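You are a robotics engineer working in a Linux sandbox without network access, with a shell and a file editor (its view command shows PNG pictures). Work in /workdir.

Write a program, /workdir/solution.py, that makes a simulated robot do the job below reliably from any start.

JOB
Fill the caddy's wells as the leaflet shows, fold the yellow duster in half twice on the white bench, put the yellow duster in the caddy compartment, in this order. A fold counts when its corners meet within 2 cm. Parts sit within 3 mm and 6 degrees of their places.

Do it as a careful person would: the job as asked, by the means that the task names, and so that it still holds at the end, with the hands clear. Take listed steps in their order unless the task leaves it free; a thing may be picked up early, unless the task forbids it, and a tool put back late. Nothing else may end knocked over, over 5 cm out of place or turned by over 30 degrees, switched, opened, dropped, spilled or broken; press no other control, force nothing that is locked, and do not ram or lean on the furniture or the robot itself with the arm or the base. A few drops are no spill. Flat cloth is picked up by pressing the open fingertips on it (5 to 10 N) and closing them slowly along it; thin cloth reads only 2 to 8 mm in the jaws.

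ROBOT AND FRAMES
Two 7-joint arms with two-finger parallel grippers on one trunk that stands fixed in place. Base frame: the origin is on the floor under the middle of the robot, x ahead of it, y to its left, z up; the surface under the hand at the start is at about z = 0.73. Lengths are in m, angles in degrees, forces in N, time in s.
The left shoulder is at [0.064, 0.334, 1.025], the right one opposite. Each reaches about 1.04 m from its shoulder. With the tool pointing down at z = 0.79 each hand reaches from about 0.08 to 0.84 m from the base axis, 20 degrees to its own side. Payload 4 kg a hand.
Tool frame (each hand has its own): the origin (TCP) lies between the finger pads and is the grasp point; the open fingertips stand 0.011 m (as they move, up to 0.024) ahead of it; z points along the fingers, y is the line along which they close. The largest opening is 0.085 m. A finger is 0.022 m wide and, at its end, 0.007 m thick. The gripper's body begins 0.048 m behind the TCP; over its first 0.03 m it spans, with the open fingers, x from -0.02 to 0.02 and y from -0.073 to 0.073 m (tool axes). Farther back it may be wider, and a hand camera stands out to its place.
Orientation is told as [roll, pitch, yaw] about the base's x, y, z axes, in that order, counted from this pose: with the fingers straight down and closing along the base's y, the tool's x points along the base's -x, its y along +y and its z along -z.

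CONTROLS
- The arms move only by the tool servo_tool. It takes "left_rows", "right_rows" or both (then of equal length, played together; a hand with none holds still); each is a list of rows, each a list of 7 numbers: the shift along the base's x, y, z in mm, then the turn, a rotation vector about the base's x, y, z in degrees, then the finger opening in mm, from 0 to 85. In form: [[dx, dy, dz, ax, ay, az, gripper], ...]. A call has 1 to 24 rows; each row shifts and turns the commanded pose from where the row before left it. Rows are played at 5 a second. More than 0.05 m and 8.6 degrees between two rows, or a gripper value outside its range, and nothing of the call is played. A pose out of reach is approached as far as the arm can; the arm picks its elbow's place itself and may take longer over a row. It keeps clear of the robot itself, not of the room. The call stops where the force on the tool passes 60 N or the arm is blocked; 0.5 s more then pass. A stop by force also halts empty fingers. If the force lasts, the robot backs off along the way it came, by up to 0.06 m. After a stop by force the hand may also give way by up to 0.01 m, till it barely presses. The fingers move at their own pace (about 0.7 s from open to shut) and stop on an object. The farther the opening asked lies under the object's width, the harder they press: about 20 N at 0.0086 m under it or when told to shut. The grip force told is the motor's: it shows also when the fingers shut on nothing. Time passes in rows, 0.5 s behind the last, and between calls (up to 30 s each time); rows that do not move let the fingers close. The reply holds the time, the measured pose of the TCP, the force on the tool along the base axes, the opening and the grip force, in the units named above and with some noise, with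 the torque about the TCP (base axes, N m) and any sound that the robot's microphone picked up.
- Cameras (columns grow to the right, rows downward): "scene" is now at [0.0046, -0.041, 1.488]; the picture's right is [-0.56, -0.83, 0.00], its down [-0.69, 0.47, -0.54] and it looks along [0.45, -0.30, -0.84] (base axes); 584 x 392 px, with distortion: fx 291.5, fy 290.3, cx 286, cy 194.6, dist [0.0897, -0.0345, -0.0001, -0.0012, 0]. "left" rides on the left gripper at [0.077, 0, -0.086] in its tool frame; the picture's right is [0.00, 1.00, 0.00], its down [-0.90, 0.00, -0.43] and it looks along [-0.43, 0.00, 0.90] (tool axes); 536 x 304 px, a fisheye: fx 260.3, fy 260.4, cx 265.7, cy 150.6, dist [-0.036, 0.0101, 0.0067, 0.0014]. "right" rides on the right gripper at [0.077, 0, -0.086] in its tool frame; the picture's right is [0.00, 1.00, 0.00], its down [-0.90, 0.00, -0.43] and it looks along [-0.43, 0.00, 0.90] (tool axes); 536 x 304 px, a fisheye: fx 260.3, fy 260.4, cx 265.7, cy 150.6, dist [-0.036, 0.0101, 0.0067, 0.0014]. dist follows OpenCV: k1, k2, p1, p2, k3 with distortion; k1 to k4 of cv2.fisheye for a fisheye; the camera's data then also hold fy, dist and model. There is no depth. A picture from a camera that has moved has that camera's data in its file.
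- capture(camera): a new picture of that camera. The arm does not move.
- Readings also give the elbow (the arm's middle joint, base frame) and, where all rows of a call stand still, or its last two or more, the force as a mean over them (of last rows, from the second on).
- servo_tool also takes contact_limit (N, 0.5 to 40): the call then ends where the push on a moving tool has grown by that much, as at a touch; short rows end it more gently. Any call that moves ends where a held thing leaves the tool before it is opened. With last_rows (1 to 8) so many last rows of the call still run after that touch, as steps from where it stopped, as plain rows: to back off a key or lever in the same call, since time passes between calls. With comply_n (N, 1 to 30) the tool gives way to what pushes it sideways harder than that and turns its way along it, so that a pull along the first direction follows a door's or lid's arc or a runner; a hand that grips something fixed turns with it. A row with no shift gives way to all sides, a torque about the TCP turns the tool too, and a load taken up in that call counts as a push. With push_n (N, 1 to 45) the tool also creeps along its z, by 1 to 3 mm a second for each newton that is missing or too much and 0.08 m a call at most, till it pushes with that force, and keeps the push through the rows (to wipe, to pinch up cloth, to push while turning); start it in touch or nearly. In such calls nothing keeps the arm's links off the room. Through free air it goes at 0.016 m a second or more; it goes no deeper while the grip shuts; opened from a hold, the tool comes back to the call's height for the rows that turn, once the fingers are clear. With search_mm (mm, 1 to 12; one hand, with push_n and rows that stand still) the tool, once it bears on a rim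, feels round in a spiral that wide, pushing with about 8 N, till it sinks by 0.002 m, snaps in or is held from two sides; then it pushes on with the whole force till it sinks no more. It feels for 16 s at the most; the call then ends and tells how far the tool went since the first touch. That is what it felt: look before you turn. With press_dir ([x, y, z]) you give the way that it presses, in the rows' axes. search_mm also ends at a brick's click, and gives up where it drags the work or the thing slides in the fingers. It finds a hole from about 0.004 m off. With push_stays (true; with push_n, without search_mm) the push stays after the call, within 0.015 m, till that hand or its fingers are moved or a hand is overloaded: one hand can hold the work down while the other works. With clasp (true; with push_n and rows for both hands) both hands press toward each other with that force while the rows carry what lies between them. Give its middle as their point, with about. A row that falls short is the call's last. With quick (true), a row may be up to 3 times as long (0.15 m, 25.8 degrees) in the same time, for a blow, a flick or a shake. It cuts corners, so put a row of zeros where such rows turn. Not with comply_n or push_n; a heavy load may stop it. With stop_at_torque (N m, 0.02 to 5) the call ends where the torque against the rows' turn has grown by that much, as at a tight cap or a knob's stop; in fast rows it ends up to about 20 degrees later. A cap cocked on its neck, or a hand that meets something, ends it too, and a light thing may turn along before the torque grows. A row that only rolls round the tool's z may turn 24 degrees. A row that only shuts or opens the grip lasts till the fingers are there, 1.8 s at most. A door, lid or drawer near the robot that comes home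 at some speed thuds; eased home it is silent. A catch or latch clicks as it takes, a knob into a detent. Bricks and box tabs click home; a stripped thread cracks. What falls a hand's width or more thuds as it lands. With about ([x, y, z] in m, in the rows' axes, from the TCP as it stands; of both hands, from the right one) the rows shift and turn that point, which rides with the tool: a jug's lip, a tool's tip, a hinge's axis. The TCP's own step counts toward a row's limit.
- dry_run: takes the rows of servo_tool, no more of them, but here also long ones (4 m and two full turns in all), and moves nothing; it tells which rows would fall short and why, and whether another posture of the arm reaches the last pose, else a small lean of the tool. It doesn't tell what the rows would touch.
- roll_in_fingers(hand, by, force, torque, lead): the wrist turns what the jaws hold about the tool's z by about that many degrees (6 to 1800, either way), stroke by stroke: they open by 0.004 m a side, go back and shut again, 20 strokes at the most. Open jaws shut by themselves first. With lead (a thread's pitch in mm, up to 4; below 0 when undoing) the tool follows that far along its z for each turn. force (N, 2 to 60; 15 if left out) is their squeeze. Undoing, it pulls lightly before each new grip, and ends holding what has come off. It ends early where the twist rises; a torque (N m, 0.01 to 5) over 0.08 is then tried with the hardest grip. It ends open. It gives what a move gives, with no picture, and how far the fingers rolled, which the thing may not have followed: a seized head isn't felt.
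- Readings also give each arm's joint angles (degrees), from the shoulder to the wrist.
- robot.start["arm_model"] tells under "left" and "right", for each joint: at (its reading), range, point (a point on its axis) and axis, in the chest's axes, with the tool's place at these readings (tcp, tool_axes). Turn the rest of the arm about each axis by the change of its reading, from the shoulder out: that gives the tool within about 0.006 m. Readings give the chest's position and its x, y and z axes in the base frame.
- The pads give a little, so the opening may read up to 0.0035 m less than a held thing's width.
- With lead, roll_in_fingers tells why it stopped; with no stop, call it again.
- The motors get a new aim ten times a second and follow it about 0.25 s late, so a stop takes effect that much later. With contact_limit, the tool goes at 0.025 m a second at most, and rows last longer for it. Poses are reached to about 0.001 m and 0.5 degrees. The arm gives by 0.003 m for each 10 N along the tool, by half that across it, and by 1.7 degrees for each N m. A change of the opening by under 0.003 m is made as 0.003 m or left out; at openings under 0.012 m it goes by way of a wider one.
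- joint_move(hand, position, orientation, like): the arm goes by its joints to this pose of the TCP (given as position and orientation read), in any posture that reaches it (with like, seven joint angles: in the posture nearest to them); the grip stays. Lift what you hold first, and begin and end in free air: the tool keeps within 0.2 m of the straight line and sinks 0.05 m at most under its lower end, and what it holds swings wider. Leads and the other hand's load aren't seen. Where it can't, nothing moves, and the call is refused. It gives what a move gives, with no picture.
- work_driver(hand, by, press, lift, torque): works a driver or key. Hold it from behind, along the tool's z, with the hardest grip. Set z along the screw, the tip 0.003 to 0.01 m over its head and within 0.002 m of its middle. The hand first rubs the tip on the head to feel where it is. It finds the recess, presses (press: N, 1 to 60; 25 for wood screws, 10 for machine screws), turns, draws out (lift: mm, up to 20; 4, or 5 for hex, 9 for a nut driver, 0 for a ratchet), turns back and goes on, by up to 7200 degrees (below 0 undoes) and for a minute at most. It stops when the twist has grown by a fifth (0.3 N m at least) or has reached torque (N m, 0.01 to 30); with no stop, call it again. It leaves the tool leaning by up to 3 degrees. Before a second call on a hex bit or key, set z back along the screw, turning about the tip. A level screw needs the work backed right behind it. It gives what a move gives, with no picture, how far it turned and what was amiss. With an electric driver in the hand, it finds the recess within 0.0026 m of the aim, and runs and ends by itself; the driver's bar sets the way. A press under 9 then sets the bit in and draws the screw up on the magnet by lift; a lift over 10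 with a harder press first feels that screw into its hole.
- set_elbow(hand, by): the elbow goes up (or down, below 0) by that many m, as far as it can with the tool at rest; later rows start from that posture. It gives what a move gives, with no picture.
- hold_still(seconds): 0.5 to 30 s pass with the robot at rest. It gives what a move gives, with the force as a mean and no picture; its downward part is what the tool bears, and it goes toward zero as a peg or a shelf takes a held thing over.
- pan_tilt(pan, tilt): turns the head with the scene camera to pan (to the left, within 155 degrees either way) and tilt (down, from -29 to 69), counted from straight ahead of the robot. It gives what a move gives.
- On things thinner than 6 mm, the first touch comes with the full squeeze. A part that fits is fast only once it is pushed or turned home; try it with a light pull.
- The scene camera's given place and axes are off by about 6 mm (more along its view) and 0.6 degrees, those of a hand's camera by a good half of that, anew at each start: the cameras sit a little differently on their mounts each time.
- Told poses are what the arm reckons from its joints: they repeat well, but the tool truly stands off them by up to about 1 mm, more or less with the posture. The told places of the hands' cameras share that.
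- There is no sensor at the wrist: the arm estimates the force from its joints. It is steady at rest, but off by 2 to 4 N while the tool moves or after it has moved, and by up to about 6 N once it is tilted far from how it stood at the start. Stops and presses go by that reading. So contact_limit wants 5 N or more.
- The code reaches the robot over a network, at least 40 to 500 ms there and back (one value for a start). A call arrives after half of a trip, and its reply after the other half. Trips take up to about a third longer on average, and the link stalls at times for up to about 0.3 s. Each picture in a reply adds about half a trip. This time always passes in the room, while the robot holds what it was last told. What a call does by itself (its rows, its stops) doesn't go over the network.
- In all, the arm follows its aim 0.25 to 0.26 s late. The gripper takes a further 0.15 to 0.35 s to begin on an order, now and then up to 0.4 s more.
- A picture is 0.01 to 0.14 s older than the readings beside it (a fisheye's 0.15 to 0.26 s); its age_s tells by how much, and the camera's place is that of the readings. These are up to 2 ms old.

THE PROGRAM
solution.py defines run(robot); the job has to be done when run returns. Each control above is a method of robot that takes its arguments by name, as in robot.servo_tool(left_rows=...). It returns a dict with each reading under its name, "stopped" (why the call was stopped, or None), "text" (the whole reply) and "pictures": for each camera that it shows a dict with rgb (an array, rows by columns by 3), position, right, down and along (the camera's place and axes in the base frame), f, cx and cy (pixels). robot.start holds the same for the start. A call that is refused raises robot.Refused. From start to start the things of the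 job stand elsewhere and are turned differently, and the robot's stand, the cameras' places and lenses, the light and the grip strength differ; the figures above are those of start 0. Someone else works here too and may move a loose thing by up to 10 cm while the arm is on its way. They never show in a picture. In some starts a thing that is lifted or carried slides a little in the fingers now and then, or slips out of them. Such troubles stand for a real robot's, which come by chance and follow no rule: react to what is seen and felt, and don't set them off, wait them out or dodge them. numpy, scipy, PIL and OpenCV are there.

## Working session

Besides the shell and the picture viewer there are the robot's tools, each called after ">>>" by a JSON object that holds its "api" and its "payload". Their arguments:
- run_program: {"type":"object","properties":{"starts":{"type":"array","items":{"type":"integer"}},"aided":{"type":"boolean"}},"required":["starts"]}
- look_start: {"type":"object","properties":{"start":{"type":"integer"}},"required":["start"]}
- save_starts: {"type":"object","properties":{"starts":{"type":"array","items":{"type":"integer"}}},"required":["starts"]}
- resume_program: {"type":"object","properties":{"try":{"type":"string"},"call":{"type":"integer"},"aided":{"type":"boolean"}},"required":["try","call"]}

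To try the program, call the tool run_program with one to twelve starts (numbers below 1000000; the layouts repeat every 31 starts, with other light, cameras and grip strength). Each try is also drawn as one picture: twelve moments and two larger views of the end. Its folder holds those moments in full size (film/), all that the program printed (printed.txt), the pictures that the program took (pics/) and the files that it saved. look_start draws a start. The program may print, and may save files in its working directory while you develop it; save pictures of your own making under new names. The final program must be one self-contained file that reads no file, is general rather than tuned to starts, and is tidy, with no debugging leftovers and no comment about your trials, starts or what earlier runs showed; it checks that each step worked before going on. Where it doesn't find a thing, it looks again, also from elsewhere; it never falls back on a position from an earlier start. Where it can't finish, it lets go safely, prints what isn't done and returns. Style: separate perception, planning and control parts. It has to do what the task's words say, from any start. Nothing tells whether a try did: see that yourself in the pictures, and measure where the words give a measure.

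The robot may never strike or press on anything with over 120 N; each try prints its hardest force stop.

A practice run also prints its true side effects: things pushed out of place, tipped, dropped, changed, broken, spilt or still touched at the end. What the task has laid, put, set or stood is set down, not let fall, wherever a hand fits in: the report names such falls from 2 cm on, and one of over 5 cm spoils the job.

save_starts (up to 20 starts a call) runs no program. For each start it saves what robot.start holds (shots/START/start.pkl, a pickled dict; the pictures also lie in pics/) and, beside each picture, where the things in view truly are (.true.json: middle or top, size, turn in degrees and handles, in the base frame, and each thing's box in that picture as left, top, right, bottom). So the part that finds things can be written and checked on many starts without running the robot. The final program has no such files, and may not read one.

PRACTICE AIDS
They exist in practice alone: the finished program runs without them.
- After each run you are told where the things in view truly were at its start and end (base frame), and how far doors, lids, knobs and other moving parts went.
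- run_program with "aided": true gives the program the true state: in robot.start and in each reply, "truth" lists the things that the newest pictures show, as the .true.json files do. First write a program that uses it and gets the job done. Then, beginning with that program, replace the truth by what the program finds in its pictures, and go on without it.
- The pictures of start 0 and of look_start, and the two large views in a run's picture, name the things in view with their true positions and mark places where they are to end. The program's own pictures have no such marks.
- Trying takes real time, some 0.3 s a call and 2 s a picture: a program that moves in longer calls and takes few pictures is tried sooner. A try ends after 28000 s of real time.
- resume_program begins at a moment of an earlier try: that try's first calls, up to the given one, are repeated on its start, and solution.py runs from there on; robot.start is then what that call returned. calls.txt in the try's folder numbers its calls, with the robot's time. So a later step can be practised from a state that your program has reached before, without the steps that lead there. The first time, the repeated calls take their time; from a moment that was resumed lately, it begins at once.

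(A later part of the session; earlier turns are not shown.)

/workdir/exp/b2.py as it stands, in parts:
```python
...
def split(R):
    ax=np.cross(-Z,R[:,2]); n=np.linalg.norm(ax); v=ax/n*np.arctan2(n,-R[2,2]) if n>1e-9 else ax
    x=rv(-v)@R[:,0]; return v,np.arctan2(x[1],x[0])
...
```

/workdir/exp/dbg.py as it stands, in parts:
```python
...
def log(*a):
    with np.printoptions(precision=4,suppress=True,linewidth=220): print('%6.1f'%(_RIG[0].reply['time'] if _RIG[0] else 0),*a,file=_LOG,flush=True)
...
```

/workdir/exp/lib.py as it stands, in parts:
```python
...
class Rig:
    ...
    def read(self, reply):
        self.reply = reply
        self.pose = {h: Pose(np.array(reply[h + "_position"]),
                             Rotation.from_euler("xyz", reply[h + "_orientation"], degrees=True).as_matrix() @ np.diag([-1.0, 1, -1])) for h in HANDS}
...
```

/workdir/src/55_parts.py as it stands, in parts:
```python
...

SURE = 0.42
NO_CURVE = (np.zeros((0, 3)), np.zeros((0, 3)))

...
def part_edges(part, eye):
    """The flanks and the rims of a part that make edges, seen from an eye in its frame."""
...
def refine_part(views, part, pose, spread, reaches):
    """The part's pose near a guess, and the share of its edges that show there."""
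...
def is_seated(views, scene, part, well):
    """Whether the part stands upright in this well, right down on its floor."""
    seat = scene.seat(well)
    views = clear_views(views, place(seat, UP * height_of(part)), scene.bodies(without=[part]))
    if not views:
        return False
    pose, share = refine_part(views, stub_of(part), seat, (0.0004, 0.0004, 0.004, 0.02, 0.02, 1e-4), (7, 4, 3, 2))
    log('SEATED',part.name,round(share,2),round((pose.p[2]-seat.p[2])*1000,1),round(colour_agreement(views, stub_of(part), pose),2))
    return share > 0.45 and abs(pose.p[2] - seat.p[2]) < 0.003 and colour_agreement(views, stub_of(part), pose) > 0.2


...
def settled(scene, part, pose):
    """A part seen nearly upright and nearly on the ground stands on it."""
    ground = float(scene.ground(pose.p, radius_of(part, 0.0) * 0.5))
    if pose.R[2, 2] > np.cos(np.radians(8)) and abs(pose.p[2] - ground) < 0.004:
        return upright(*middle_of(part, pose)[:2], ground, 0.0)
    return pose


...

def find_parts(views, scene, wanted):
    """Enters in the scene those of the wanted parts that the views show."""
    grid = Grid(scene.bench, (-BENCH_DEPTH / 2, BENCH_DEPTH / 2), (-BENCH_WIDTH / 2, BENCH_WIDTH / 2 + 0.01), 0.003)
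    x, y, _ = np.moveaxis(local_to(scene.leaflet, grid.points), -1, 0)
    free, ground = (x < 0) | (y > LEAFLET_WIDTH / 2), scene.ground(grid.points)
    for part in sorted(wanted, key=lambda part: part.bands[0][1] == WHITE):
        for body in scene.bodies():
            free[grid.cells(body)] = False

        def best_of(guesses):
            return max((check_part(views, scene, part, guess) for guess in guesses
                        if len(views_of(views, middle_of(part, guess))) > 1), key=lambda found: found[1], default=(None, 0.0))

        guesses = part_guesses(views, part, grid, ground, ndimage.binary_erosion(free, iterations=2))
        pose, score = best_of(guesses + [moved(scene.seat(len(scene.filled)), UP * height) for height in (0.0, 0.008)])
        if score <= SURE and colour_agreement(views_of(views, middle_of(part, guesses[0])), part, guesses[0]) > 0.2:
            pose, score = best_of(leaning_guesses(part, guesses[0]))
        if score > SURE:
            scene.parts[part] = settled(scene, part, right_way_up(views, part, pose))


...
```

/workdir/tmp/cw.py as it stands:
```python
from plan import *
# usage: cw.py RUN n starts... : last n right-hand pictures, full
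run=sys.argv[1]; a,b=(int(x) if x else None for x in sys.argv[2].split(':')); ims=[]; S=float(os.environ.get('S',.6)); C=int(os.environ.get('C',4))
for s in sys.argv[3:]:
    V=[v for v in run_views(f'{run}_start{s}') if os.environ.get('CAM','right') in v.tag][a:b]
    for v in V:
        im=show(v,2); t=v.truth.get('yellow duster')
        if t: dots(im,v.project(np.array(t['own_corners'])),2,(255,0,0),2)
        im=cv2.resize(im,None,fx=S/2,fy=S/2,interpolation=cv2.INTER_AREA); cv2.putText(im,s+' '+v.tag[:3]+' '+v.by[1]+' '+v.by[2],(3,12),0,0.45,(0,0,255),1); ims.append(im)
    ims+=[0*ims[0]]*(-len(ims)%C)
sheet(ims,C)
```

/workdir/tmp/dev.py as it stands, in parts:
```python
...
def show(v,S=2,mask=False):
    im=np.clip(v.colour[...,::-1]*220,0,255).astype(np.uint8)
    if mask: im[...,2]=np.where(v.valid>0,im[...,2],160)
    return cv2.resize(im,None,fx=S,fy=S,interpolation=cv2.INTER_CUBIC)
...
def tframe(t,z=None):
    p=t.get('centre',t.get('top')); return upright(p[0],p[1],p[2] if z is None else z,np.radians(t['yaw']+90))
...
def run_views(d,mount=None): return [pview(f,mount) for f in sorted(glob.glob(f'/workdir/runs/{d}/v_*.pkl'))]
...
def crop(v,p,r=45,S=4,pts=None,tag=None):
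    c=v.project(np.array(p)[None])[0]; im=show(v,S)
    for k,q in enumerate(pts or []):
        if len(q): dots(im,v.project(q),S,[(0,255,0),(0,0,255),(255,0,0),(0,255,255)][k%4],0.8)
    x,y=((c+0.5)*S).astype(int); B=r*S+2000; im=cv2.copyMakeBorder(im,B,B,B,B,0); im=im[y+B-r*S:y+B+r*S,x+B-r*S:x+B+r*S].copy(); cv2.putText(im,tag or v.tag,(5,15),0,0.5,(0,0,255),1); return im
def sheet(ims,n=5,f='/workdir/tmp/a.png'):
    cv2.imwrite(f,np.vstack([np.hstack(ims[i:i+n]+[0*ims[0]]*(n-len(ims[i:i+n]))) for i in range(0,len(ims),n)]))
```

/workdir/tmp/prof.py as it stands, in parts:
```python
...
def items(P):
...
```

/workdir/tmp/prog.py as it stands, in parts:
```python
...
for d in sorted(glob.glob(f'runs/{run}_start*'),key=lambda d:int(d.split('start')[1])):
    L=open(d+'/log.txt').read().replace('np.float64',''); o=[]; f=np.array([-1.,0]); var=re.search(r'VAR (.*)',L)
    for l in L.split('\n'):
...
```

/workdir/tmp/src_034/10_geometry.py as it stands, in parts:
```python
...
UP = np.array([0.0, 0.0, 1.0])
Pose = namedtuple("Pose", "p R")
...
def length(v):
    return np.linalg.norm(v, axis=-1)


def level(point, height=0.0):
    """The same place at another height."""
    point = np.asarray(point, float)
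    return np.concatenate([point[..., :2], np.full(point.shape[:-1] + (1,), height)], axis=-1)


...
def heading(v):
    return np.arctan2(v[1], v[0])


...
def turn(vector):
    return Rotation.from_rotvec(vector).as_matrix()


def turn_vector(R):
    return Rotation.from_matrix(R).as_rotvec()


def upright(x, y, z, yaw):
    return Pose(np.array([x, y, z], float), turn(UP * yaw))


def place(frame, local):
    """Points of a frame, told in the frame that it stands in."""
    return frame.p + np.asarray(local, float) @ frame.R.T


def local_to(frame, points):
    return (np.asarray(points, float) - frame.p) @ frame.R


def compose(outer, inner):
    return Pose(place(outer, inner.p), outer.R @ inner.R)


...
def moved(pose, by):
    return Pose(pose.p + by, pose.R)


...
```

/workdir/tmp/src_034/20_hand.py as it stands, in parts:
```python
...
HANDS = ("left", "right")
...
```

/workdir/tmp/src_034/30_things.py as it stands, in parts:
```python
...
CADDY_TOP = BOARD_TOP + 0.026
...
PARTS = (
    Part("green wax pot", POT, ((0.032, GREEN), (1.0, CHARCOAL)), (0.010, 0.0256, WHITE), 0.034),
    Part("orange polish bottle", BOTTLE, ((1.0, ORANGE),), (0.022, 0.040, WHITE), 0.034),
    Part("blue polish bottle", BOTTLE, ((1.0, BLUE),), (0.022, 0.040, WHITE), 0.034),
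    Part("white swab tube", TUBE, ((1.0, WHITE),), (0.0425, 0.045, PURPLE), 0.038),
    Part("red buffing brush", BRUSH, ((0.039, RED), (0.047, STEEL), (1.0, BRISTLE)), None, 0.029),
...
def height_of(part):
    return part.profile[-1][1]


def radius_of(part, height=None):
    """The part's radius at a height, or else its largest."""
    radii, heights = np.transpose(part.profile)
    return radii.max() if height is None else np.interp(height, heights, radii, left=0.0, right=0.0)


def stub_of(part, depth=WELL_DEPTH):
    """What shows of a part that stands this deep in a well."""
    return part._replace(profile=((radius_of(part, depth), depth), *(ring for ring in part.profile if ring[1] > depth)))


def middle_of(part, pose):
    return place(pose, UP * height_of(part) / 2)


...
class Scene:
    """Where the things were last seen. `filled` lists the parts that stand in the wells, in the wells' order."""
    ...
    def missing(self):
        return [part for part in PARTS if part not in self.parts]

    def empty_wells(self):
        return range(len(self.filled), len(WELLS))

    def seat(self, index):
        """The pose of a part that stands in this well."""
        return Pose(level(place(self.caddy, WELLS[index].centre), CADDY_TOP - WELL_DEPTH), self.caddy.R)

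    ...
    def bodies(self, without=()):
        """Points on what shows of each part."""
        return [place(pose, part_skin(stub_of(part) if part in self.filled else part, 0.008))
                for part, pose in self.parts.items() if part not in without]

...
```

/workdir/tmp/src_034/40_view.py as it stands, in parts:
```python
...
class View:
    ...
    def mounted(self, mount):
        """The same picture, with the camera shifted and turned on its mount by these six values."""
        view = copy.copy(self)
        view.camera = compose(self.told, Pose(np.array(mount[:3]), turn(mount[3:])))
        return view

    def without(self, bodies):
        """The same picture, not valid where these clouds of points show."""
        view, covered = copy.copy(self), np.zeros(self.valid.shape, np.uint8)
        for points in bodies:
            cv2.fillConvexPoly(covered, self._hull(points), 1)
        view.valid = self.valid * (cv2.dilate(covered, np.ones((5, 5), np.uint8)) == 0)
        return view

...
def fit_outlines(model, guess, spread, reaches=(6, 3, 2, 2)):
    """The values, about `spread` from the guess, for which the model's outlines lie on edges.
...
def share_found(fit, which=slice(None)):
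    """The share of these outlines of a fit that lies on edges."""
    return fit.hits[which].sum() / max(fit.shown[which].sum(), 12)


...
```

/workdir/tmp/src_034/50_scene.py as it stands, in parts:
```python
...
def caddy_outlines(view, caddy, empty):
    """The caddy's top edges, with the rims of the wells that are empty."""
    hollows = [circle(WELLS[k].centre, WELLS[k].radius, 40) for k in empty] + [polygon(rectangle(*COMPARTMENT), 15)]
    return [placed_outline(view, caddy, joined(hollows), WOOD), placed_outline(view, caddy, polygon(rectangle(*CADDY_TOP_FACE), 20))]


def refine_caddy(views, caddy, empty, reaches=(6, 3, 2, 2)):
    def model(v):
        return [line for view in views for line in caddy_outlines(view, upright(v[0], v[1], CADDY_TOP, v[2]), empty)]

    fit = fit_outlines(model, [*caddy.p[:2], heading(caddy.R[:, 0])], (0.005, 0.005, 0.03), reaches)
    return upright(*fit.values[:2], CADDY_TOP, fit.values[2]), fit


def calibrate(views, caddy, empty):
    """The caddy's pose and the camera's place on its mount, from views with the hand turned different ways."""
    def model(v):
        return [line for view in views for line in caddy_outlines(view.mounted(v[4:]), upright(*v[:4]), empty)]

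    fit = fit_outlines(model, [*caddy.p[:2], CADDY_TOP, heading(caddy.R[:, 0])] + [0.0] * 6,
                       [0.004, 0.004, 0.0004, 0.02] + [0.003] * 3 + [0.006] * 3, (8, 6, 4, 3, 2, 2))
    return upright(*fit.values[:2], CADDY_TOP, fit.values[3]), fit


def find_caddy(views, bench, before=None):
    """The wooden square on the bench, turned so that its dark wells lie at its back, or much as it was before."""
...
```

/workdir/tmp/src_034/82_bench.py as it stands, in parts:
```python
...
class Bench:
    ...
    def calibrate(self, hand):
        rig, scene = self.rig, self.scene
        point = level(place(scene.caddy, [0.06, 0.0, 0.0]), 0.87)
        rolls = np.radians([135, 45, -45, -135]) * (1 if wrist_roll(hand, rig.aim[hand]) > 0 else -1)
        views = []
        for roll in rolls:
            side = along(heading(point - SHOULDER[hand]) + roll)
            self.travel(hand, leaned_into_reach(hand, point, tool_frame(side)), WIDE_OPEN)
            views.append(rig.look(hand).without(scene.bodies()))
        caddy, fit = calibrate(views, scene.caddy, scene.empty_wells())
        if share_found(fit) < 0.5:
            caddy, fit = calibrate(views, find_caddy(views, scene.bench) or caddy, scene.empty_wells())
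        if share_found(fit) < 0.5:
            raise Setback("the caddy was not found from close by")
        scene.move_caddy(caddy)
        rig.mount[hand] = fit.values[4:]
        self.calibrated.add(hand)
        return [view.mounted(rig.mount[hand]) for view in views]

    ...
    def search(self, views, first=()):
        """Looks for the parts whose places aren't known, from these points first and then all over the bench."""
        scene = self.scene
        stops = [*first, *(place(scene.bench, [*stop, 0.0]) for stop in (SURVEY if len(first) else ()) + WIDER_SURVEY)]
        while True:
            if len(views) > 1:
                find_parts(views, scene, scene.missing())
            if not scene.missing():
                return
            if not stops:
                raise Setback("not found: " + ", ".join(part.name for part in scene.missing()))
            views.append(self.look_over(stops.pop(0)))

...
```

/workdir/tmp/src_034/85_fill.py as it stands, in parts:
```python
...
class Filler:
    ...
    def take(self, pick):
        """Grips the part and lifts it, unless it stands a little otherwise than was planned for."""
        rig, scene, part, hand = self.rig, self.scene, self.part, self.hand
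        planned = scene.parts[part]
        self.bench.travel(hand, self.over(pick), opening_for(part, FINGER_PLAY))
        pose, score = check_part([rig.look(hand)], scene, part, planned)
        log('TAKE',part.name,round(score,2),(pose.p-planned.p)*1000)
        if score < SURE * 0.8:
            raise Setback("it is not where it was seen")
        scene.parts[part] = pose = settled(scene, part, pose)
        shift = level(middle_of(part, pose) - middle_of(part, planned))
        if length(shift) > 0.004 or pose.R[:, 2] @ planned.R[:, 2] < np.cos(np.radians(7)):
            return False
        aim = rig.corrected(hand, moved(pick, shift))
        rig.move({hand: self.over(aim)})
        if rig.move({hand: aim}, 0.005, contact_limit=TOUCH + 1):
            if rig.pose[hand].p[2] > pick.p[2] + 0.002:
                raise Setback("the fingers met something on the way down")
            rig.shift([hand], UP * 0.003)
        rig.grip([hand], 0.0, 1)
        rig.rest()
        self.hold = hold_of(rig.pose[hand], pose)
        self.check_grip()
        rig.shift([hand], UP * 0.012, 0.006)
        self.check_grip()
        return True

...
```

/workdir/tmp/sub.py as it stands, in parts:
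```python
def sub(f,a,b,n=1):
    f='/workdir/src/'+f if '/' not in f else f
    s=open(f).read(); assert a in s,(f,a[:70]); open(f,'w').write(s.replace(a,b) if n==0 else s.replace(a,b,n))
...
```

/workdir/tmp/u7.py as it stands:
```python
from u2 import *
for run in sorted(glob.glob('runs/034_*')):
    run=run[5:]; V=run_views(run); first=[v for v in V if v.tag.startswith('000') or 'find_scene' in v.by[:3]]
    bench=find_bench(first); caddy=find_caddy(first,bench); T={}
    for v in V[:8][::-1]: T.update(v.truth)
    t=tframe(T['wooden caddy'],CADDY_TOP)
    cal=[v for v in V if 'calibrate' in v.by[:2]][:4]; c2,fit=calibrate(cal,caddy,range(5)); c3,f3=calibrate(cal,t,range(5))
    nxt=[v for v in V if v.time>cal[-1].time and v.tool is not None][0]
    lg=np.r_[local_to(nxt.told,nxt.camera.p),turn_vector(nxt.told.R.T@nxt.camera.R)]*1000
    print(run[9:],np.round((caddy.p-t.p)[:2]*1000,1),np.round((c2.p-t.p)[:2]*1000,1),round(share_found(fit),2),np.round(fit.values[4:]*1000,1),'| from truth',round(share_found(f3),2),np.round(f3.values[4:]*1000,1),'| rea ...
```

```bash
cd /workdir; awk '$1>170 && $1<335' runs/034_start227/log.txt | grep -v STOP | sed 's/np.float64//g; s/  */ /g' | cut -c1-150; cat > tmp/u8.py <<'E'
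from u2 import *
ims=[]
for run,k,idx in (('034_start227',3,(3,4,5)),('034_start96',4,(4,5)),('034_start133',1,(-1,))):
    V=run_views(run); W=[v for v in V if v.by[1] in('carry_out','look_over') and (v.by[1]=='carry_out' or v.by[2] in('fill','check_all'))]
    for i in idx:
        v=W[i]; T={}
        for u in V:
            if u.time<=v.time: T.update(u.truth)
        c,fit=refine_caddy([v],tframe(T['wooden caddy'],CADDY_TOP),range(k+1,5)); sc=Scene(None,c,None); part=PARTS[k]; seat=sc.seat(k)
        pose,share=refine_part([v], stub_of(part), seat, (0.0004, 0.0004, 0.004, 0.02, 0.02, 1e-4), (7, 4, 3, 2)); t=T[part.name]
        print(run,v.tag,v.time,round(share,2),(pose.p-seat.p)*1000,t['centre'],t['tilt'],t['foot_top_z'],(np.array(t['centre'])-middle_of(part,seat))*1000)
        ims.append(crop(v,middle_of(part,pose)+UP*.01,60,3,[place(pose,c[0]) for c in part_edges(stub_of(part),local_to(pose,v.camera.p))]))
sheet(ims,3)
E
python3 tmp/u8.py
```

```text
 173.6 TAKE white swab tube 0.71 [ 0.8238 0.3722 -0.2411]
 187.8 SIGHT 0.78 [-1.231 -0.8729 -3.5763] 6.1 0.4 0.0255
 192.9 DOWN [ 0.8102 0.1132 -4.5002] [-1. 2.7 4.4]
 195.3 FELT {} [ 0.8098 0.0407 -4.416 ] [-3.5 4.8 9.5]
 203.1 SEATED white swab tube 0.43 -3.6 0.48
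 203.1 SETBACK it does not sit in its well
 219.1 SEATED white swab tube 0.43 -3.6 0.54
 249.9 MOVE white swab tube 3 right 1.7 5 [ 57. 41. 22. 83. -17. 59. -121.]
 262.2 TAKE white swab tube 0.39 [ 0.5669 -0.2303 0.008 ]
 275.5 SIGHT 0.66 [ 0.8625 0.2745 -0.1414] -0.0 0.2 0.0261
 280.9 DOWN [-0.7433 0.4859 -0.2804] [ 1.3 -0.6 -0.3]
 288.2 SEATED white swab tube 0.78 0.5 0.58
 294.7 MOVE red buffing brush 4 left 2.1 -12 [-91. 7. -23. 108. 3. 65. 77.]
 302.3 TAKE red buffing brush 0.7 [ 0.4755 -0.6384 0.2423]
 320.4 SIGHT 0.71 [-2.3523 -0.1823 0.1026] 0.1 1.0 0.0252
 325.6 DOWN [-0.6559 0.1847 -0.0841] [-1. 1.4 4.8]
 332.9 SEATED red buffing brush 0.67 0.4 0.52
034_start227 132_left 203.1 0.48 [-0.1958  0.2393 -3.0973] [0.383, 0.058, 0.782] 6 [0.746, 0.819] [1.5368 0.4383 1.    ]
034_start227 146_left 219.1 0.43 [-0.0689  0.5518 -3.6176] [0.383, 0.058, 0.782] 6 [0.746, 0.819] [1.7576 0.181  1.    ]
034_start227 185_right 288.2 0.78 [0.5838 0.4664 0.4541] [0.381, 0.059, 0.781] 0 [0.747, 0.816] [-0.5657  0.4215  0.    ]
034_start96 152_left 186.5 0.45 [ 0.1938 -0.0918 -0.1007] [0.633, 0.146, 0.783] 0 [0.747, 0.819] [ 1.0648 -0.3004  1.4   ]
034_start96 163_left 198.2 0.57 [ 0.201  -0.1313  0.1419] [0.633, 0.146, 0.783] 0 [0.747, 0.819] [ 1.3588 -0.3274  1.4   ]
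034_start133 340_right 539.3 0.65 [-0.0763  1.0164 -0.9568] [0.451, -0.109, 0.785] 0 [0.747, 0.823] [0.8613 0.059  0.35  ]
```

View /workdir/tmp/a.png

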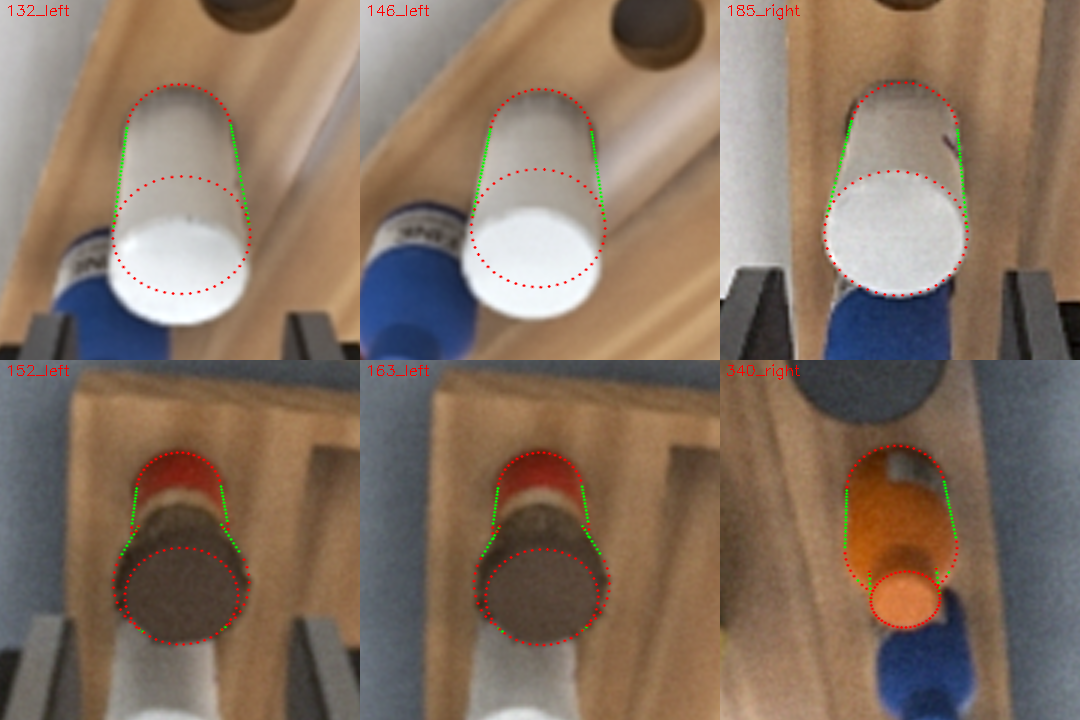

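```bash
cd /workdir; PYTHONPATH=tmp python3 - <<'E'
from sub import *
f='src/55_parts.py'
sub(f,"SURE = 0.42\n","SURE, LIKELY = 0.42, 0.3\n")
sub(f,"return share > 0.45 and","return share > 0.4 and")
sub(f,'''    """A part seen nearly upright and nearly on the ground stands on it."""
    ground = float(scene.ground(pose.p, radius_of(part, 0.0) * 0.5))
    if pose.R[2, 2] > np.cos(np.radians(8)) and''','''    """A part seen nearly upright and nearly on the ground stands on it. The more slender, the better its lean shows."""
    ground = float(scene.ground(pose.p, radius_of(part, 0.0) * 0.5))
    if pose.R[2, 2] > np.cos(0.3 * radius_of(part) / height_of(part)) and''')
sub(f,'''def find_parts(views, scene, wanted):
    """Enters in the scene those of the wanted parts that the views show."""''','''def find_parts(views, scene, least):
    """Enters in the scene those of the missing parts that the views show at least this surely."""''')
sub(f,"for part in sorted(wanted, key","for part in sorted(scene.missing(), key")
sub(f,"        if score > SURE:\n","        if score > least:\n")
f='src/82_bench.py'
sub(f,"find_parts(views, scene, scene.missing())","find_parts(views, scene, min(SURE, LIKELY + 0.02 * len(stops)))")
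sub(f,'''        caddy, fit = calibrate(views, scene.caddy, scene.empty_wells())
        if share_found(fit) < 0.5:
            caddy, fit = calibrate(views, find_caddy(views, scene.bench) or caddy, scene.empty_wells())
        if share_found(fit) < 0.5:
''','''        guesses = (scene.caddy, find_caddy(views, scene.bench) or scene.caddy)
        caddy, fit = max((calibrate(views, guess, scene.empty_wells()) for guess in guesses), key=lambda found: share_found(found[1]))
        if share_found(fit) < 0.85:
            caddy, fit = calibrate(views, caddy, scene.empty_wells())
        log('CALIBRATED', hand, round(share_found(fit), 2))
        if share_found(fit) < 0.6:
''')
sub('src/50_scene.py',"(8, 6, 4, 3, 2, 2))","(12, 10, 8, 6, 4, 3, 2, 2))")
sub('src/85_fill.py',"score < SURE * 0.8","score < LIKELY",0)
E
python3 tmp/u7.py | cut -c1-120; awk '$1>600' runs/034_start51/log.txt | grep -v 'STOP.*changed by' | sed 's/np.float64//g; s/  */ /g' | cut -c1-190
```

```text
120 [-5.7  2.9] [0.4 0.4] 0.98 [-4.1  4.7 -3.5 -8.3 -4.6 -0. ] | from truth 0.98 [-4.1  4.7 -3.5 -8.3 -4.4 -0.3] | real 
130 [-2.8 -0.9] [-0.   1.7] 1.0 [1.6 1.3 3.6 1.8 4.6 3.6] | from truth 1.0 [1.4 1.3 3.6 1.8 5.7 1.4] | real [1.6 1.3 3.6
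133 [0.8 0.1] [-0.5 -0.2] 0.98 [-1.3  2.9 -3.6 -5.6  0.5  0.8] | from truth 0.98 [-1.3  2.9 -3.6 -5.6  0.5  0.8] | real 
156 [ 6.4 -3.4] [-0.1 -1.1] 0.99 [ 0.2  1.4  0.6 -2.  -1.2  0.8] | from truth 0.99 [ 0.   1.4  0.6 -2.  -0.5 -0.8] | rea
181 [-1.2 -5.6] [ 1. -0.] 0.99 [-2.  -0.5 -4.1 -4.6  1.8  1.3] | from truth 0.99 [-1.9 -0.5 -4.1 -4.6  1.7  1.7] | real 
227 [ 4.4 -1.8] [ 0.2 -1. ] 0.99 [-0.7  2.7  0.   3.3 -0.9 -0.5] | from truth 0.99 [-0.7  2.7  0.   3.3 -1.2  0.3] | rea
284 [1.  2.1] [-0.4  0.7] 0.98 [ 0.4  3.8  2.4 -3.4 -3.7 -4.4] | from truth 0.98 [ 0.6  3.8  2.4 -3.4 -5.  -1.6] | real 
313 [-2.2  1.9] [ 1.1 -0.8] 0.99 [ 1.4 -0.3 -4.6  0.5 -0.2  0.4] | from truth 0.99 [ 1.4 -0.3 -4.6  0.5 -0.1  0.1] | rea
51 [-1.8 -2.5] [0.1 0.3] 0.97 [ 1.8 -0.7 -1.8 -1.1  2.7 -0.1] | from truth 0.97 [ 1.9 -0.7 -1.8 -1.1  2.1  1.3] | real [
78 [ 1.2 -0.8] [-0.6 -0.6] 0.98 [-1.7  1.2 -3.6 -0.4  2.7 -0.1] | from truth 0.98 [-1.5  1.2 -3.6 -0.4  2.   1.3] | real
81 [3.6 4.1] [0.5 0.2] 0.96 [-0.7  2.2  0.2 -1.1 -2.2 -1.7] | from truth 0.96 [-0.7  2.2  0.2 -1.1 -2.2 -1.8] | real [-0
96 [5.  0.1] [-0.3 -0.7] 0.98 [-1.7 -1.2 -0.3  1.9 -1.6 -0.4] | from truth 0.98 [-1.6 -1.2 -0.2  1.9 -1.8 -0. ] | real [
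 619.2 FIND 1 (array([1, 1, 1, 0]), '(-313 -103) (-58 -87) (-62 43) (-316 23)', array([5., 6., 5., 2.]))
 622.6 FIND 2 (array([1, 1, 1, 1]), '(-312 -104) (-58 -87) (-62 43) (-317 32)', array([ 5., 6., 5., 11.]))
 622.6 REL swung (-316 -103 1) (-67 -87 2) (-69 -87 1) (-318 -93 0) max 252 top 14 gap 10
 622.6 SIZE [ 5. 6. 5. 11.]
 622.6 TO EDGE [-15.1118 -0. 0. ]
 630.0 GLANCE (array([1, 1, 1, 1]), '(-318 -111) (-63 -92) (-61 33) (-315 22)', np.False_)
 638.7 PRESS [((-1.8), 0, (5.7))]
 648.5 FIND 1 (array([1, 1, 0, 0]), '(-320 -103) (-72 -90) (-78 34) (-327 20)', array([-1., 0., 0., 0.]))
 651.9 FIND 2 (array([1, 1, 1, 1]), '(-320 -102) (-72 -90) (-72 40) (-322 19)', array([-2., 6., 1., -2.]))
 651.9 REL dragged (-328 -102 -8) (-81 -91 2) (-83 -89 1) (-330 -93 -10) max 249 top 12 
 651.9 TO EDGE [-3.4321 -0. 0. ]
 651.9 FOLD WAY (18, -1, 0) 0.08 59
 658.0 GLANCE (array([1, 1, 1, 1]), '(-322 -104) (-72 -90) (-68 37) (-324 21)', np.True_)
 658.0 FACES (-304 -36) (18, -1, 0) [0.9989 0.0467 0. ]
 665.1 LOW None [-94. 99. -53. 122. -4. 12. 38.] [-3.5 -1.4 2.7]
 665.1 REL low (-328 -102 -8) (-81 -91 2) (-83 -89 1) (-330 -93 -10) max 249 top 12 
 673.8 REL clamped (-330 -100 7) (-81 -91 2) (-83 -89 1) (-331 -90 5) max 250 top 12 
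 673.8 CLAMP 2.0 [-2.7 -0.6 7.8]
 686.4 REL laid2 (-144 -90 25) (-159 -102 2) (-163 -99 1) (-147 -78 26) max 36 top 28 
 686.4 JOINTS [ 26. 73. 15. 40. 0. 95. -60.] [0.425, -0.1581, 1.1441] (-174 -30)
 698.0 FIND 1 (array([1, 1, 1, 1]), '(-266 -102) (-132 -91) (-147 35) (-267 38)', array([10., 3., -4., 16.]))
 698.0 REL fold2 (-139 -91 1) (-159 -102 2) (-163 -99 1) (-142 -81 2) max 28 top 23 
 698.0 SIZE [10. 3. -4. 16.]
 705.2 GLANCE (array([0, 1, 1, 0]), '(-260 -99) (-137 -87) (-152 40) (-275 24)', np.False_)
 712.5 FIND 1 (array([1, 1, 1, 1]), '(-267 -102) (-133 -91) (-147 34) (-268 38)', array([11., 2., -3., 15.]))
 719.6 GLANCE (array([0, 1, 1, 0]), '(-260 -99) (-136 -86) (-152 40) (-274 24)', np.False_)
 726.8 FIND 1 (array([1, 1, 1, 1]), '(-266 -102) (-132 -90) (-147 34) (-267 37)', array([11., 2., -4., 15.]))
 734.0 GLANCE (array([0, 1, 1, 0]), '(-260 -99) (-137 -86) (-152 40) (-275 25)', np.False_)
 741.3 FIND 1 (array([1, 1, 1, 1]), '(-267 -102) (-133 -91) (-147 34) (-267 38)', array([10., 3., -4., 16.]))
 748.5 GLANCE (array([0, 1, 1, 0]), '(-260 -99) (-137 -85) (-152 41) (-275 24)', np.False_)
 755.6 FIND 1 (array([1, 1, 1, 1]), '(-266 -102) (-132 -92) (-147 35) (-267 37)', array([11., 3., -3., 16.]))
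 763.0 GLANCE (array([0, 1, 1, 0]), '(-260 -99) (-137 -87) (-152 40) (-275 24)', np.False_)
 770.5 FIND 1 (array([1, 1, 1, 1]), '(-267 -102) (-133 -92) (-147 34) (-268 38)', array([10., 3., -3., 16.]))
 770.5 SETBACK the folded duster could not be turned round
 770.5 EXC Traceback (most recent call last): | File "solution.py", line 2484, in worked | step(*arguments) | ~~~~^^^^^^^^^^^^ | File "solution.py", line 2425, in stow | self.turn_round(hand
 775.4 END cpu 31
```

```bash
cd /workdir; C=4 S=0.75 python3 tmp/cw.py 034 -12: 51
```

```text
(no output)
```

View /workdir/tmp/a.png

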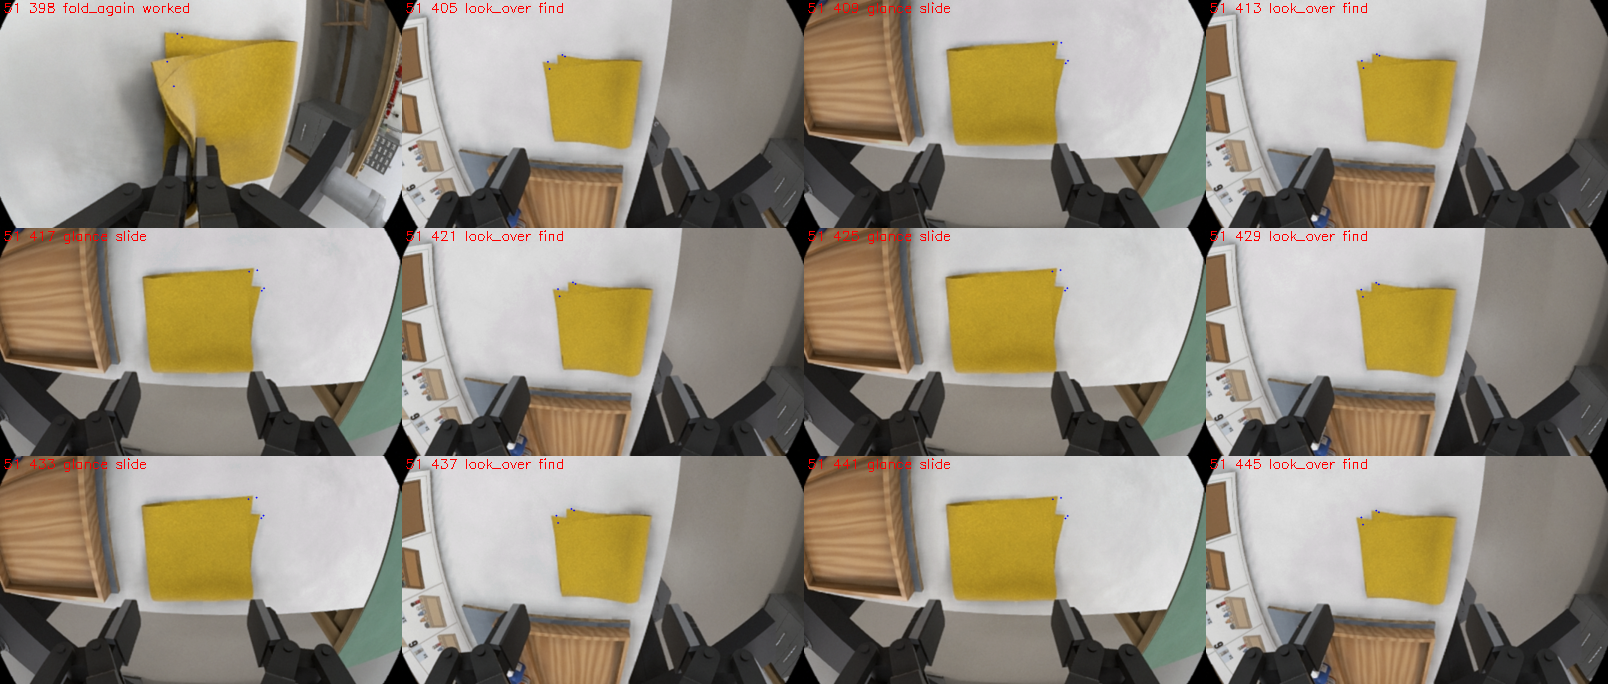

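```bash
cd /workdir; cat > tmp/f2.py <<'E'
import sys,re,glob,numpy as np
def C(s): return np.array([[int(x) for x in g.split()] for g in re.findall(r'\(([-\d ]+)\)',s)])
for run in sys.argv[1:]:
  for d in sorted(glob.glob(f'runs/{run}_start*'),key=lambda d:int(d.split('start')[1])):
    L=open(d+'/log.txt').read().replace('np.float64','').split('\n'); g={}
    for l in L:
        if 'REL fold2' in l: g['f']=C(l); g['m']=l.split('max')[1]; break
        if 'REL low' in l: g['low']=C(l)
        if 'REL clamped' in l: g['c']=C(l)
        if 'REL laid2' in l: g['l']=C(l)
        if 'FACES' in l: g['p']=C(l)[0]; g['fw']=float(re.findall(r'\[\s*(\S+)\s+(\S+)',l)[0][1])
        if 'GLANCE' in l and "'" in l: g['v']=C(l.split("'")[1])
        if 'FOLD WAY' in l: g['w']=l.split('WAY')[1]
        if 'JOINTS' in l: g['e']=C(l)[-1] if len(C(l)) else [0,0]
    if 'f' not in g or 'l' not in g: continue
    f=np.array([np.sqrt(1-g['fw']**2),g['fw']]); s=np.array([-f[1],f[0]])
    def P(k,i): return (g[k][i][:,:2].mean(0)-g['p'])@np.array([f,s]).T
    N,F=[0,3],[1,2]; r=lambda v:'%4d,%3d'%tuple(np.round(v))
    print(run,'%3s'%d.split('start')[1],'%-22s'%g.get('w',''),'near',r(P('c',N)),'z%3d'%g['low'][N,2].mean(),'far',r(P('c',F)),'vis%4d'%P('v',F)[0],'end',r((g['e']-g['p'])@np.array([f,s]).T),'| farmove',r(P('l',F)-P('c',F)),'laid',r(P('l',N)-P('l',F)),'z%3d'%g['l'][N,2].mean(),'final',r(P('f',N)-P('f',F)),g['m'])
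E
python3 tmp/f2.py 032 033 034
```

```text
032   0                        near  -24,-58 z -6 far  225,-62 vis 272 end  312,116 | farmove    1, -1 laid   -2,  4 z 19 final    1,  2  7 top 16 
032   1                        near  -22,-59 z -2 far  228,-60 vis 256 end  311,134 | farmove   -1, -1 laid    0,  4 z 16 final    3,  2  6 top 16 
032   2                        near  -21,-52 z-18 far  220,-56 vis 341 end  302, 62 | farmove    3, -1 laid  -39,  2 z 30 final   73, 20  96 top 23 
032   3                        near  -21,-60 z -2 far  228,-60 vis 258 end  307, 48 | farmove    0,-11 laid   -8, 21 z 43 final    7,  7  13 top 18 
032   5                        near  -23,-57 z -3 far  226,-61 vis 278 end  313,141 | farmove    2, -3 laid  -13, 15 z 45 final   -2,  6  13 top 17 
032   6                        near  -23,-56 z -7 far  226,-61 vis 256 end  307, 87 | farmove    0,  0 laid   -5,  9 z 38 final    4,  1  10 top 15 Traceback (most recent call last):
  File "/workdir/tmp/f2.py", line 11, in <module>
    if 'FACES' in l: g['p']=C(l)[0]; g['fw']=float(re.findall(r'\[\s*(\S+)\s+(\S+)',l)[0][1])
                            ~~~~^^^
IndexError: index 0 is out of bounds for axis 0 with size 0
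```

```bash
cd /workdir; sed -i "s/if 'FACES' in l: g\['p'\]/if 'FACES' in l and len(C(l)) and '[' in l: g['p']/; s/if 'f' not in g or 'l' not in g: continue/if any(k not in g for k in 'flp'): continue/" tmp/f2.py; python3 tmp/f2.py 032 033 034 | sed 's/vis *[0-9]* end *[-0-9]*, *[-0-9]* //' 
```

```text
032   0                        near  -24,-58 z -6 far  225,-62 | farmove    1, -1 laid   -2,  4 z 19 final    1,  2  7 top 16 
032   1                        near  -22,-59 z -2 far  228,-60 | farmove   -1, -1 laid    0,  4 z 16 final    3,  2  6 top 16 
032   2                        near  -21,-52 z-18 far  220,-56 | farmove    3, -1 laid  -39,  2 z 30 final   73, 20  96 top 23 
032   3                        near  -21,-60 z -2 far  228,-60 | farmove    0,-11 laid   -8, 21 z 43 final    7,  7  13 top 18 
032   5                        near  -23,-57 z -3 far  226,-61 | farmove    2, -3 laid  -13, 15 z 45 final   -2,  6  13 top 17 
032   6                        near  -23,-56 z -7 far  226,-61 | farmove    0,  0 laid   -5,  9 z 38 final    4,  1  10 top 15 
032  10                        near  -19,-59 z -1 far  231,-59 | farmove    2,-11 laid   -6, 22 z 40 final    4, 10  15 top 16 
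032  12                        near  -23,-57 z -9 far  226,-61 | farmove    0,  0 laid   -1,  3 z 25 final    4,  2  8 top 17 
032  28                        near  -21,-60 z -3 far  228,-61 | farmove   -3, -2 laid   -8,  7 z 36 final    2,  0  10 top 15 
033   0                        near  -19,-62 z -1 far  230,-57 | farmove   -1,  0 laid   -5, -3 z 15 final   -2, -4  10 top 15 
033   1                        near  -21,-58 z -3 far  228,-59 | farmove   -1,  0 laid    1,  4 z 16 final    3,  2  7 top 16 
033   2                        near  -18,-63 z -2 far  231,-59 | farmove    3, -1 laid  -11,  1 z 34 final   -1, -2  9 top 19 
033   3                        near  -21,-61 z -2 far  228,-61 | farmove    0,-12 laid   -8, 20 z 42 final   23, 10  36 top 24 
033   5                        near  -18,-61 z -1 far  231,-60 | farmove    1, -8 laid   -2, 16 z 41 final    5,  5  10 top 16 
033   6                        near  -24,-57 z -7 far  226,-61 | farmove    2, -7 laid   -5, 16 z 39 final    4,  5  11 top 16 
033  10                        near  -20,-60 z -1 far  230,-58 | farmove    2, -8 laid   -6, 14 z 39 final    6,  6  11 top 17 
033  12                        near  -22,-56 z -4 far  226,-61 | farmove    1,  0 laid   -5,  4 z 25 final    2,  2  8 top 19 
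033  13                        near  -22,-59 z -2 far  227,-60 | farmove    1, -2 laid   -9,  9 z 37 final   -1,  4  11 top 16 
033  17                        near  -21,-62 z -5 far  228,-58 | farmove    0,  0 laid   -3, -2 z 14 final   -1, -3  7 top 18 
033  19                        near  -21,-59 z -2 far  228,-60 | farmove    1, -3 laid  -11, 12 z 45 final    0,  1  10 top 15 
033  28                        near  -21,-60 z -3 far  229,-62 | farmove    1,  0 laid   -8,  6 z 37 final    5,  0  10 top 16 
034  51  (18, -1, 0) 0.08 59   near  -29,-58 z -9 far  219,-64 | farmove  -79, -7 laid   16, 16 z 25 final   21, 14  28 top 23 
034  78  (18, -1, 0) 0.08 75   near  -24,-56 z-15 far  223,-63 | farmove  -76, -4 laid  -11, 11 z 25 final   -1,  8  14 top 19 
034  81  (18, -1, 0) 0.08 75   near  -23,-62 z -3 far  227,-64 | farmove  -82, -4 laid   -1,  9 z 27 final    9,  7  13 top 19 
034  96  (18, -1, 0) 0.08 83   near  -21,-60 z -3 far  228,-63 | farmove  -81, -3 laid   -3,  8 z 27 final    7,  5  11 top 18 
034 133  (18, -1, 22) 0.0 47   near  -18,-62 z  0 far  231,-63 | farmove    1, -1 laid   -3,  2 z 18 final   -1,  1  11 top 17 
034 181  (18, -1, 0) 0.08 75   near  -21,-61 z  0 far  229,-61 | farmove  -80, -1 laid   -3,  4 z 24 final    5,  3  10 top 18 
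034 227  (18, -1, 0) 0.0 91    near  -19,-60 z  0 far  230,-62 | farmove    0,  0 laid   -3,  6 z 25 final    5,  2  10 top 17 
034 284  (18, -1, 0) 0.0 91    near  -17,-59 z  0 far  232,-59 | farmove   -1,  2 laid   -5,  3 z 21 final    2,  0  9 top 16 
034 313  (18, -1, 0) 0.0 95    near  -21,-61 z  0 far  228,-61 | farmove   -1,  2 laid   -7,  0 z 28 final   10, -1  15 top 19 
```

```bash
cd /workdir; cat > tmp/u9.py <<'E'
from u2 import *
for run in sorted(glob.glob('runs/034_*')):
    run=run[5:]; V=run_views(run); cal=[v for v in V if 'calibrate' in v.by[:2] and 'right' in v.tag][:4]
    if not cal: continue
    T={}
    for v in V:
        if v.time<=cal[-1].time: T.update(v.truth)
    t=tframe(T['wooden caddy'],CADDY_TOP); nxt=[v for v in V if v.time>cal[-1].time and 'right' in v.tag]
    if not nxt: continue
    nxt=nxt[0]; lg=np.r_[local_to(nxt.told,nxt.camera.p),turn_vector(nxt.told.R.T@nxt.camera.R)]*1000
    sc=Scene(None,t,None); filled=[p for k,p in enumerate(PARTS) if length(level(sc.seat(k).p-T[p.name]['centre']))<0.004]
    sc.filled=filled
    for k,p in enumerate(PARTS): sc.parts[p]=sc.seat(k) if p in filled else upright(*T[p.name]['centre'][:2],T[p.name]['foot_top_z'][0],0)
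    W=[v.without(sc.bodies()) for v in cal]; c3,f3=calibrate(W,t,sc.empty_wells())
    old=fit_outlines(lambda x:[l for v in W for l in caddy_outlines(v.mounted(lg/1000),upright(*x),sc.empty_wells())],[*t.p,heading(t.R[:,0])],[.004,.004,.0004,.02],(6,4,3,2,2))
    print(run[9:],len(filled),'from truth',round(share_found(f3),2),np.round(f3.values[4:]*1000,1),'| real',round(share_found(old),2),np.round(lg,1))
E
python3 tmp/u9.py
```

```text
120 0 from truth 0.98 [-4.1  4.7 -3.5 -8.3 -4.4 -0.3] | real 0.98 [-4.1  4.7 -3.5 -8.3 -4.4 -0.4]
133 0 from truth 0.98 [-1.3  2.9 -3.6 -5.6  0.5  0.8] | real 0.98 [-1.3  2.9 -3.6 -5.6  0.5  0.8]
156 0 from truth 0.99 [ 0.   1.4  0.6 -2.  -0.5 -0.8] | real 0.99 [ 0.2  1.4  0.6 -2.  -1.2  0.8]
181 5 from truth 0.88 [ 1.2 -2.  -5.6 -2.1  7.4  3.4] | real 0.88 [ 1.2 -2.  -5.6 -2.1  7.5  3.1]
227 4 from truth 0.94 [ 6.5  0.7  4.6 -1.6  0.5 -1.8] | real 0.94 [ 6.5  0.8  4.6 -1.5  0.7 -2.3]
284 5 from truth 0.92 [ 2.4  1.4 -4.2  1.2 -2.2 -1.9] | real 0.92 [ 2.4  1.4 -4.2  1.2 -1.8 -2.7]
313 5 from truth 0.89 [ 0.9  2.3  2.4 -6.5 -1.7 -1.3] | real 0.89 [ 0.8  2.3  2.4 -6.6 -1.6 -1.5]
51 5 from truth 0.91 [ 4.1 -0.7  4.7 -1.1  0.8 -0.8] | real 0.6 [-1.   0.1 -1.6 -1.2 -0.1 -0.1]
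78 5 from truth 0.96 [-2.1 -1.5 -4.8  6.9  3.9  3. ] | real 0.96 [-2.2 -1.5 -4.8  7.   4.   3. ]
81 5 from truth 0.96 [ 0.2  0.  -5.5  7.5 -4.5 -2.8] | real 0.96 [ 0.2  0.  -5.5  7.4 -4.6 -2.5]
96 5 from truth 0.91 [0.5 1.9 0.1 1.9 1.4 0.5] | real 0.91 [0.5 1.9 0.1 2.  1.4 0.6]
```

```bash
cd /workdir; cat > tmp/u10.py <<'E'
from u2 import *
rng=np.random.default_rng(int(sys.argv[1])); res={}
def cal(views,caddy,empty,reaches):
    def model(v): return [line for view in views for line in caddy_outlines(view.mounted(v[4:]), upright(*v[:4]), empty)]
    fit = fit_outlines(model, [*caddy.p[:2], CADDY_TOP, heading(caddy.R[:, 0])] + [0.0] * 6,[0.004, 0.004, 0.0004, 0.02] + [0.003] * 3 + [0.006] * 3, reaches)
    return fit
for run in sorted(glob.glob('runs/034_*'))[int(sys.argv[1])::2]:
    run=run[5:]; V=run_views(run)
    for hand in HANDS:
        C=[v for v in V if 'calibrate' in v.by[:2] and hand in v.tag][:4]
        if not C: continue
        T={}
        for v in V:
            if v.time<=C[-1].time: T.update(v.truth)
        t=tframe(T['wooden caddy'],CADDY_TOP); sc=Scene(None,t,None)
        sc.filled=[p for k,p in enumerate(PARTS) if p.name in T and length(level(sc.seat(k).p-T[p.name]['centre']))<0.004]
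        for k,p in enumerate(sc.filled): sc.parts[p]=sc.seat(k)
        W=[v.without(sc.bodies()) for v in C]; c3,f3=calibrate(W,t,sc.empty_wells()); W=[v.mounted(f3.values[4:]) for v in W]
        for n in range(6):
            m=rng.normal(size=6)*([.005]*3+[.007]*3); X=[]
            for v in W:
                u=copy.copy(v); u.told=compose(v.camera,Pose(m[:3],turn(m[3:]))); X.append(u)
            g=moved(c3,np.r_[rng.normal(size=2)*(0.001 if sc.filled else 0.005),0])
            for R in ((8,6,4,3,2,2),(12,10,8,6,4,3,2,2),(20,16,12,9,6,4,3,2,2),(30,24,16,12,9,6,4,3,2,2)):
                f=cal(X,g,sc.empty_wells(),R); res.setdefault(R,[]).append(round(float(share_found(f)-share_found(f3)),2))
for R,x in res.items(): print(R,len(x),sorted(v for v in x if v<-0.03))
E
python3 tmp/u10.py 0 > tmp/o0.txt 2>&1 & python3 tmp/u10.py 1 > tmp/o1.txt 2>&1; wait; cat tmp/o0.txt tmp/o1.txt
```

```text
(8, 6, 4, 3, 2, 2) 66 [-0.81, -0.81, -0.78, -0.78, -0.74, -0.72, -0.67, -0.61, -0.6, -0.59, -0.57, -0.56, -0.56, -0.54, -0.39, -0.32, -0.32, -0.31, -0.29, -0.27, -0.27, -0.27, -0.26, -0.26, -0.21]
(12, 10, 8, 6, 4, 3, 2, 2) 66 [-0.56, -0.52, -0.32, -0.26, -0.21]
(20, 16, 12, 9, 6, 4, 3, 2, 2) 66 []
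(30, 24, 16, 12, 9, 6, 4, 3, 2, 2) 66 []
(8, 6, 4, 3, 2, 2) 60 [-0.82, -0.81, -0.73, -0.66, -0.63, -0.59, -0.55, -0.54, -0.48, -0.48, -0.44, -0.3, -0.29, -0.28, -0.28, -0.22]
(12, 10, 8, 6, 4, 3, 2, 2) 60 [-0.67, -0.61, -0.48, -0.48, -0.48]
(20, 16, 12, 9, 6, 4, 3, 2, 2) 60 []
(30, 24, 16, 12, 9, 6, 4, 3, 2, 2) 60 []
```

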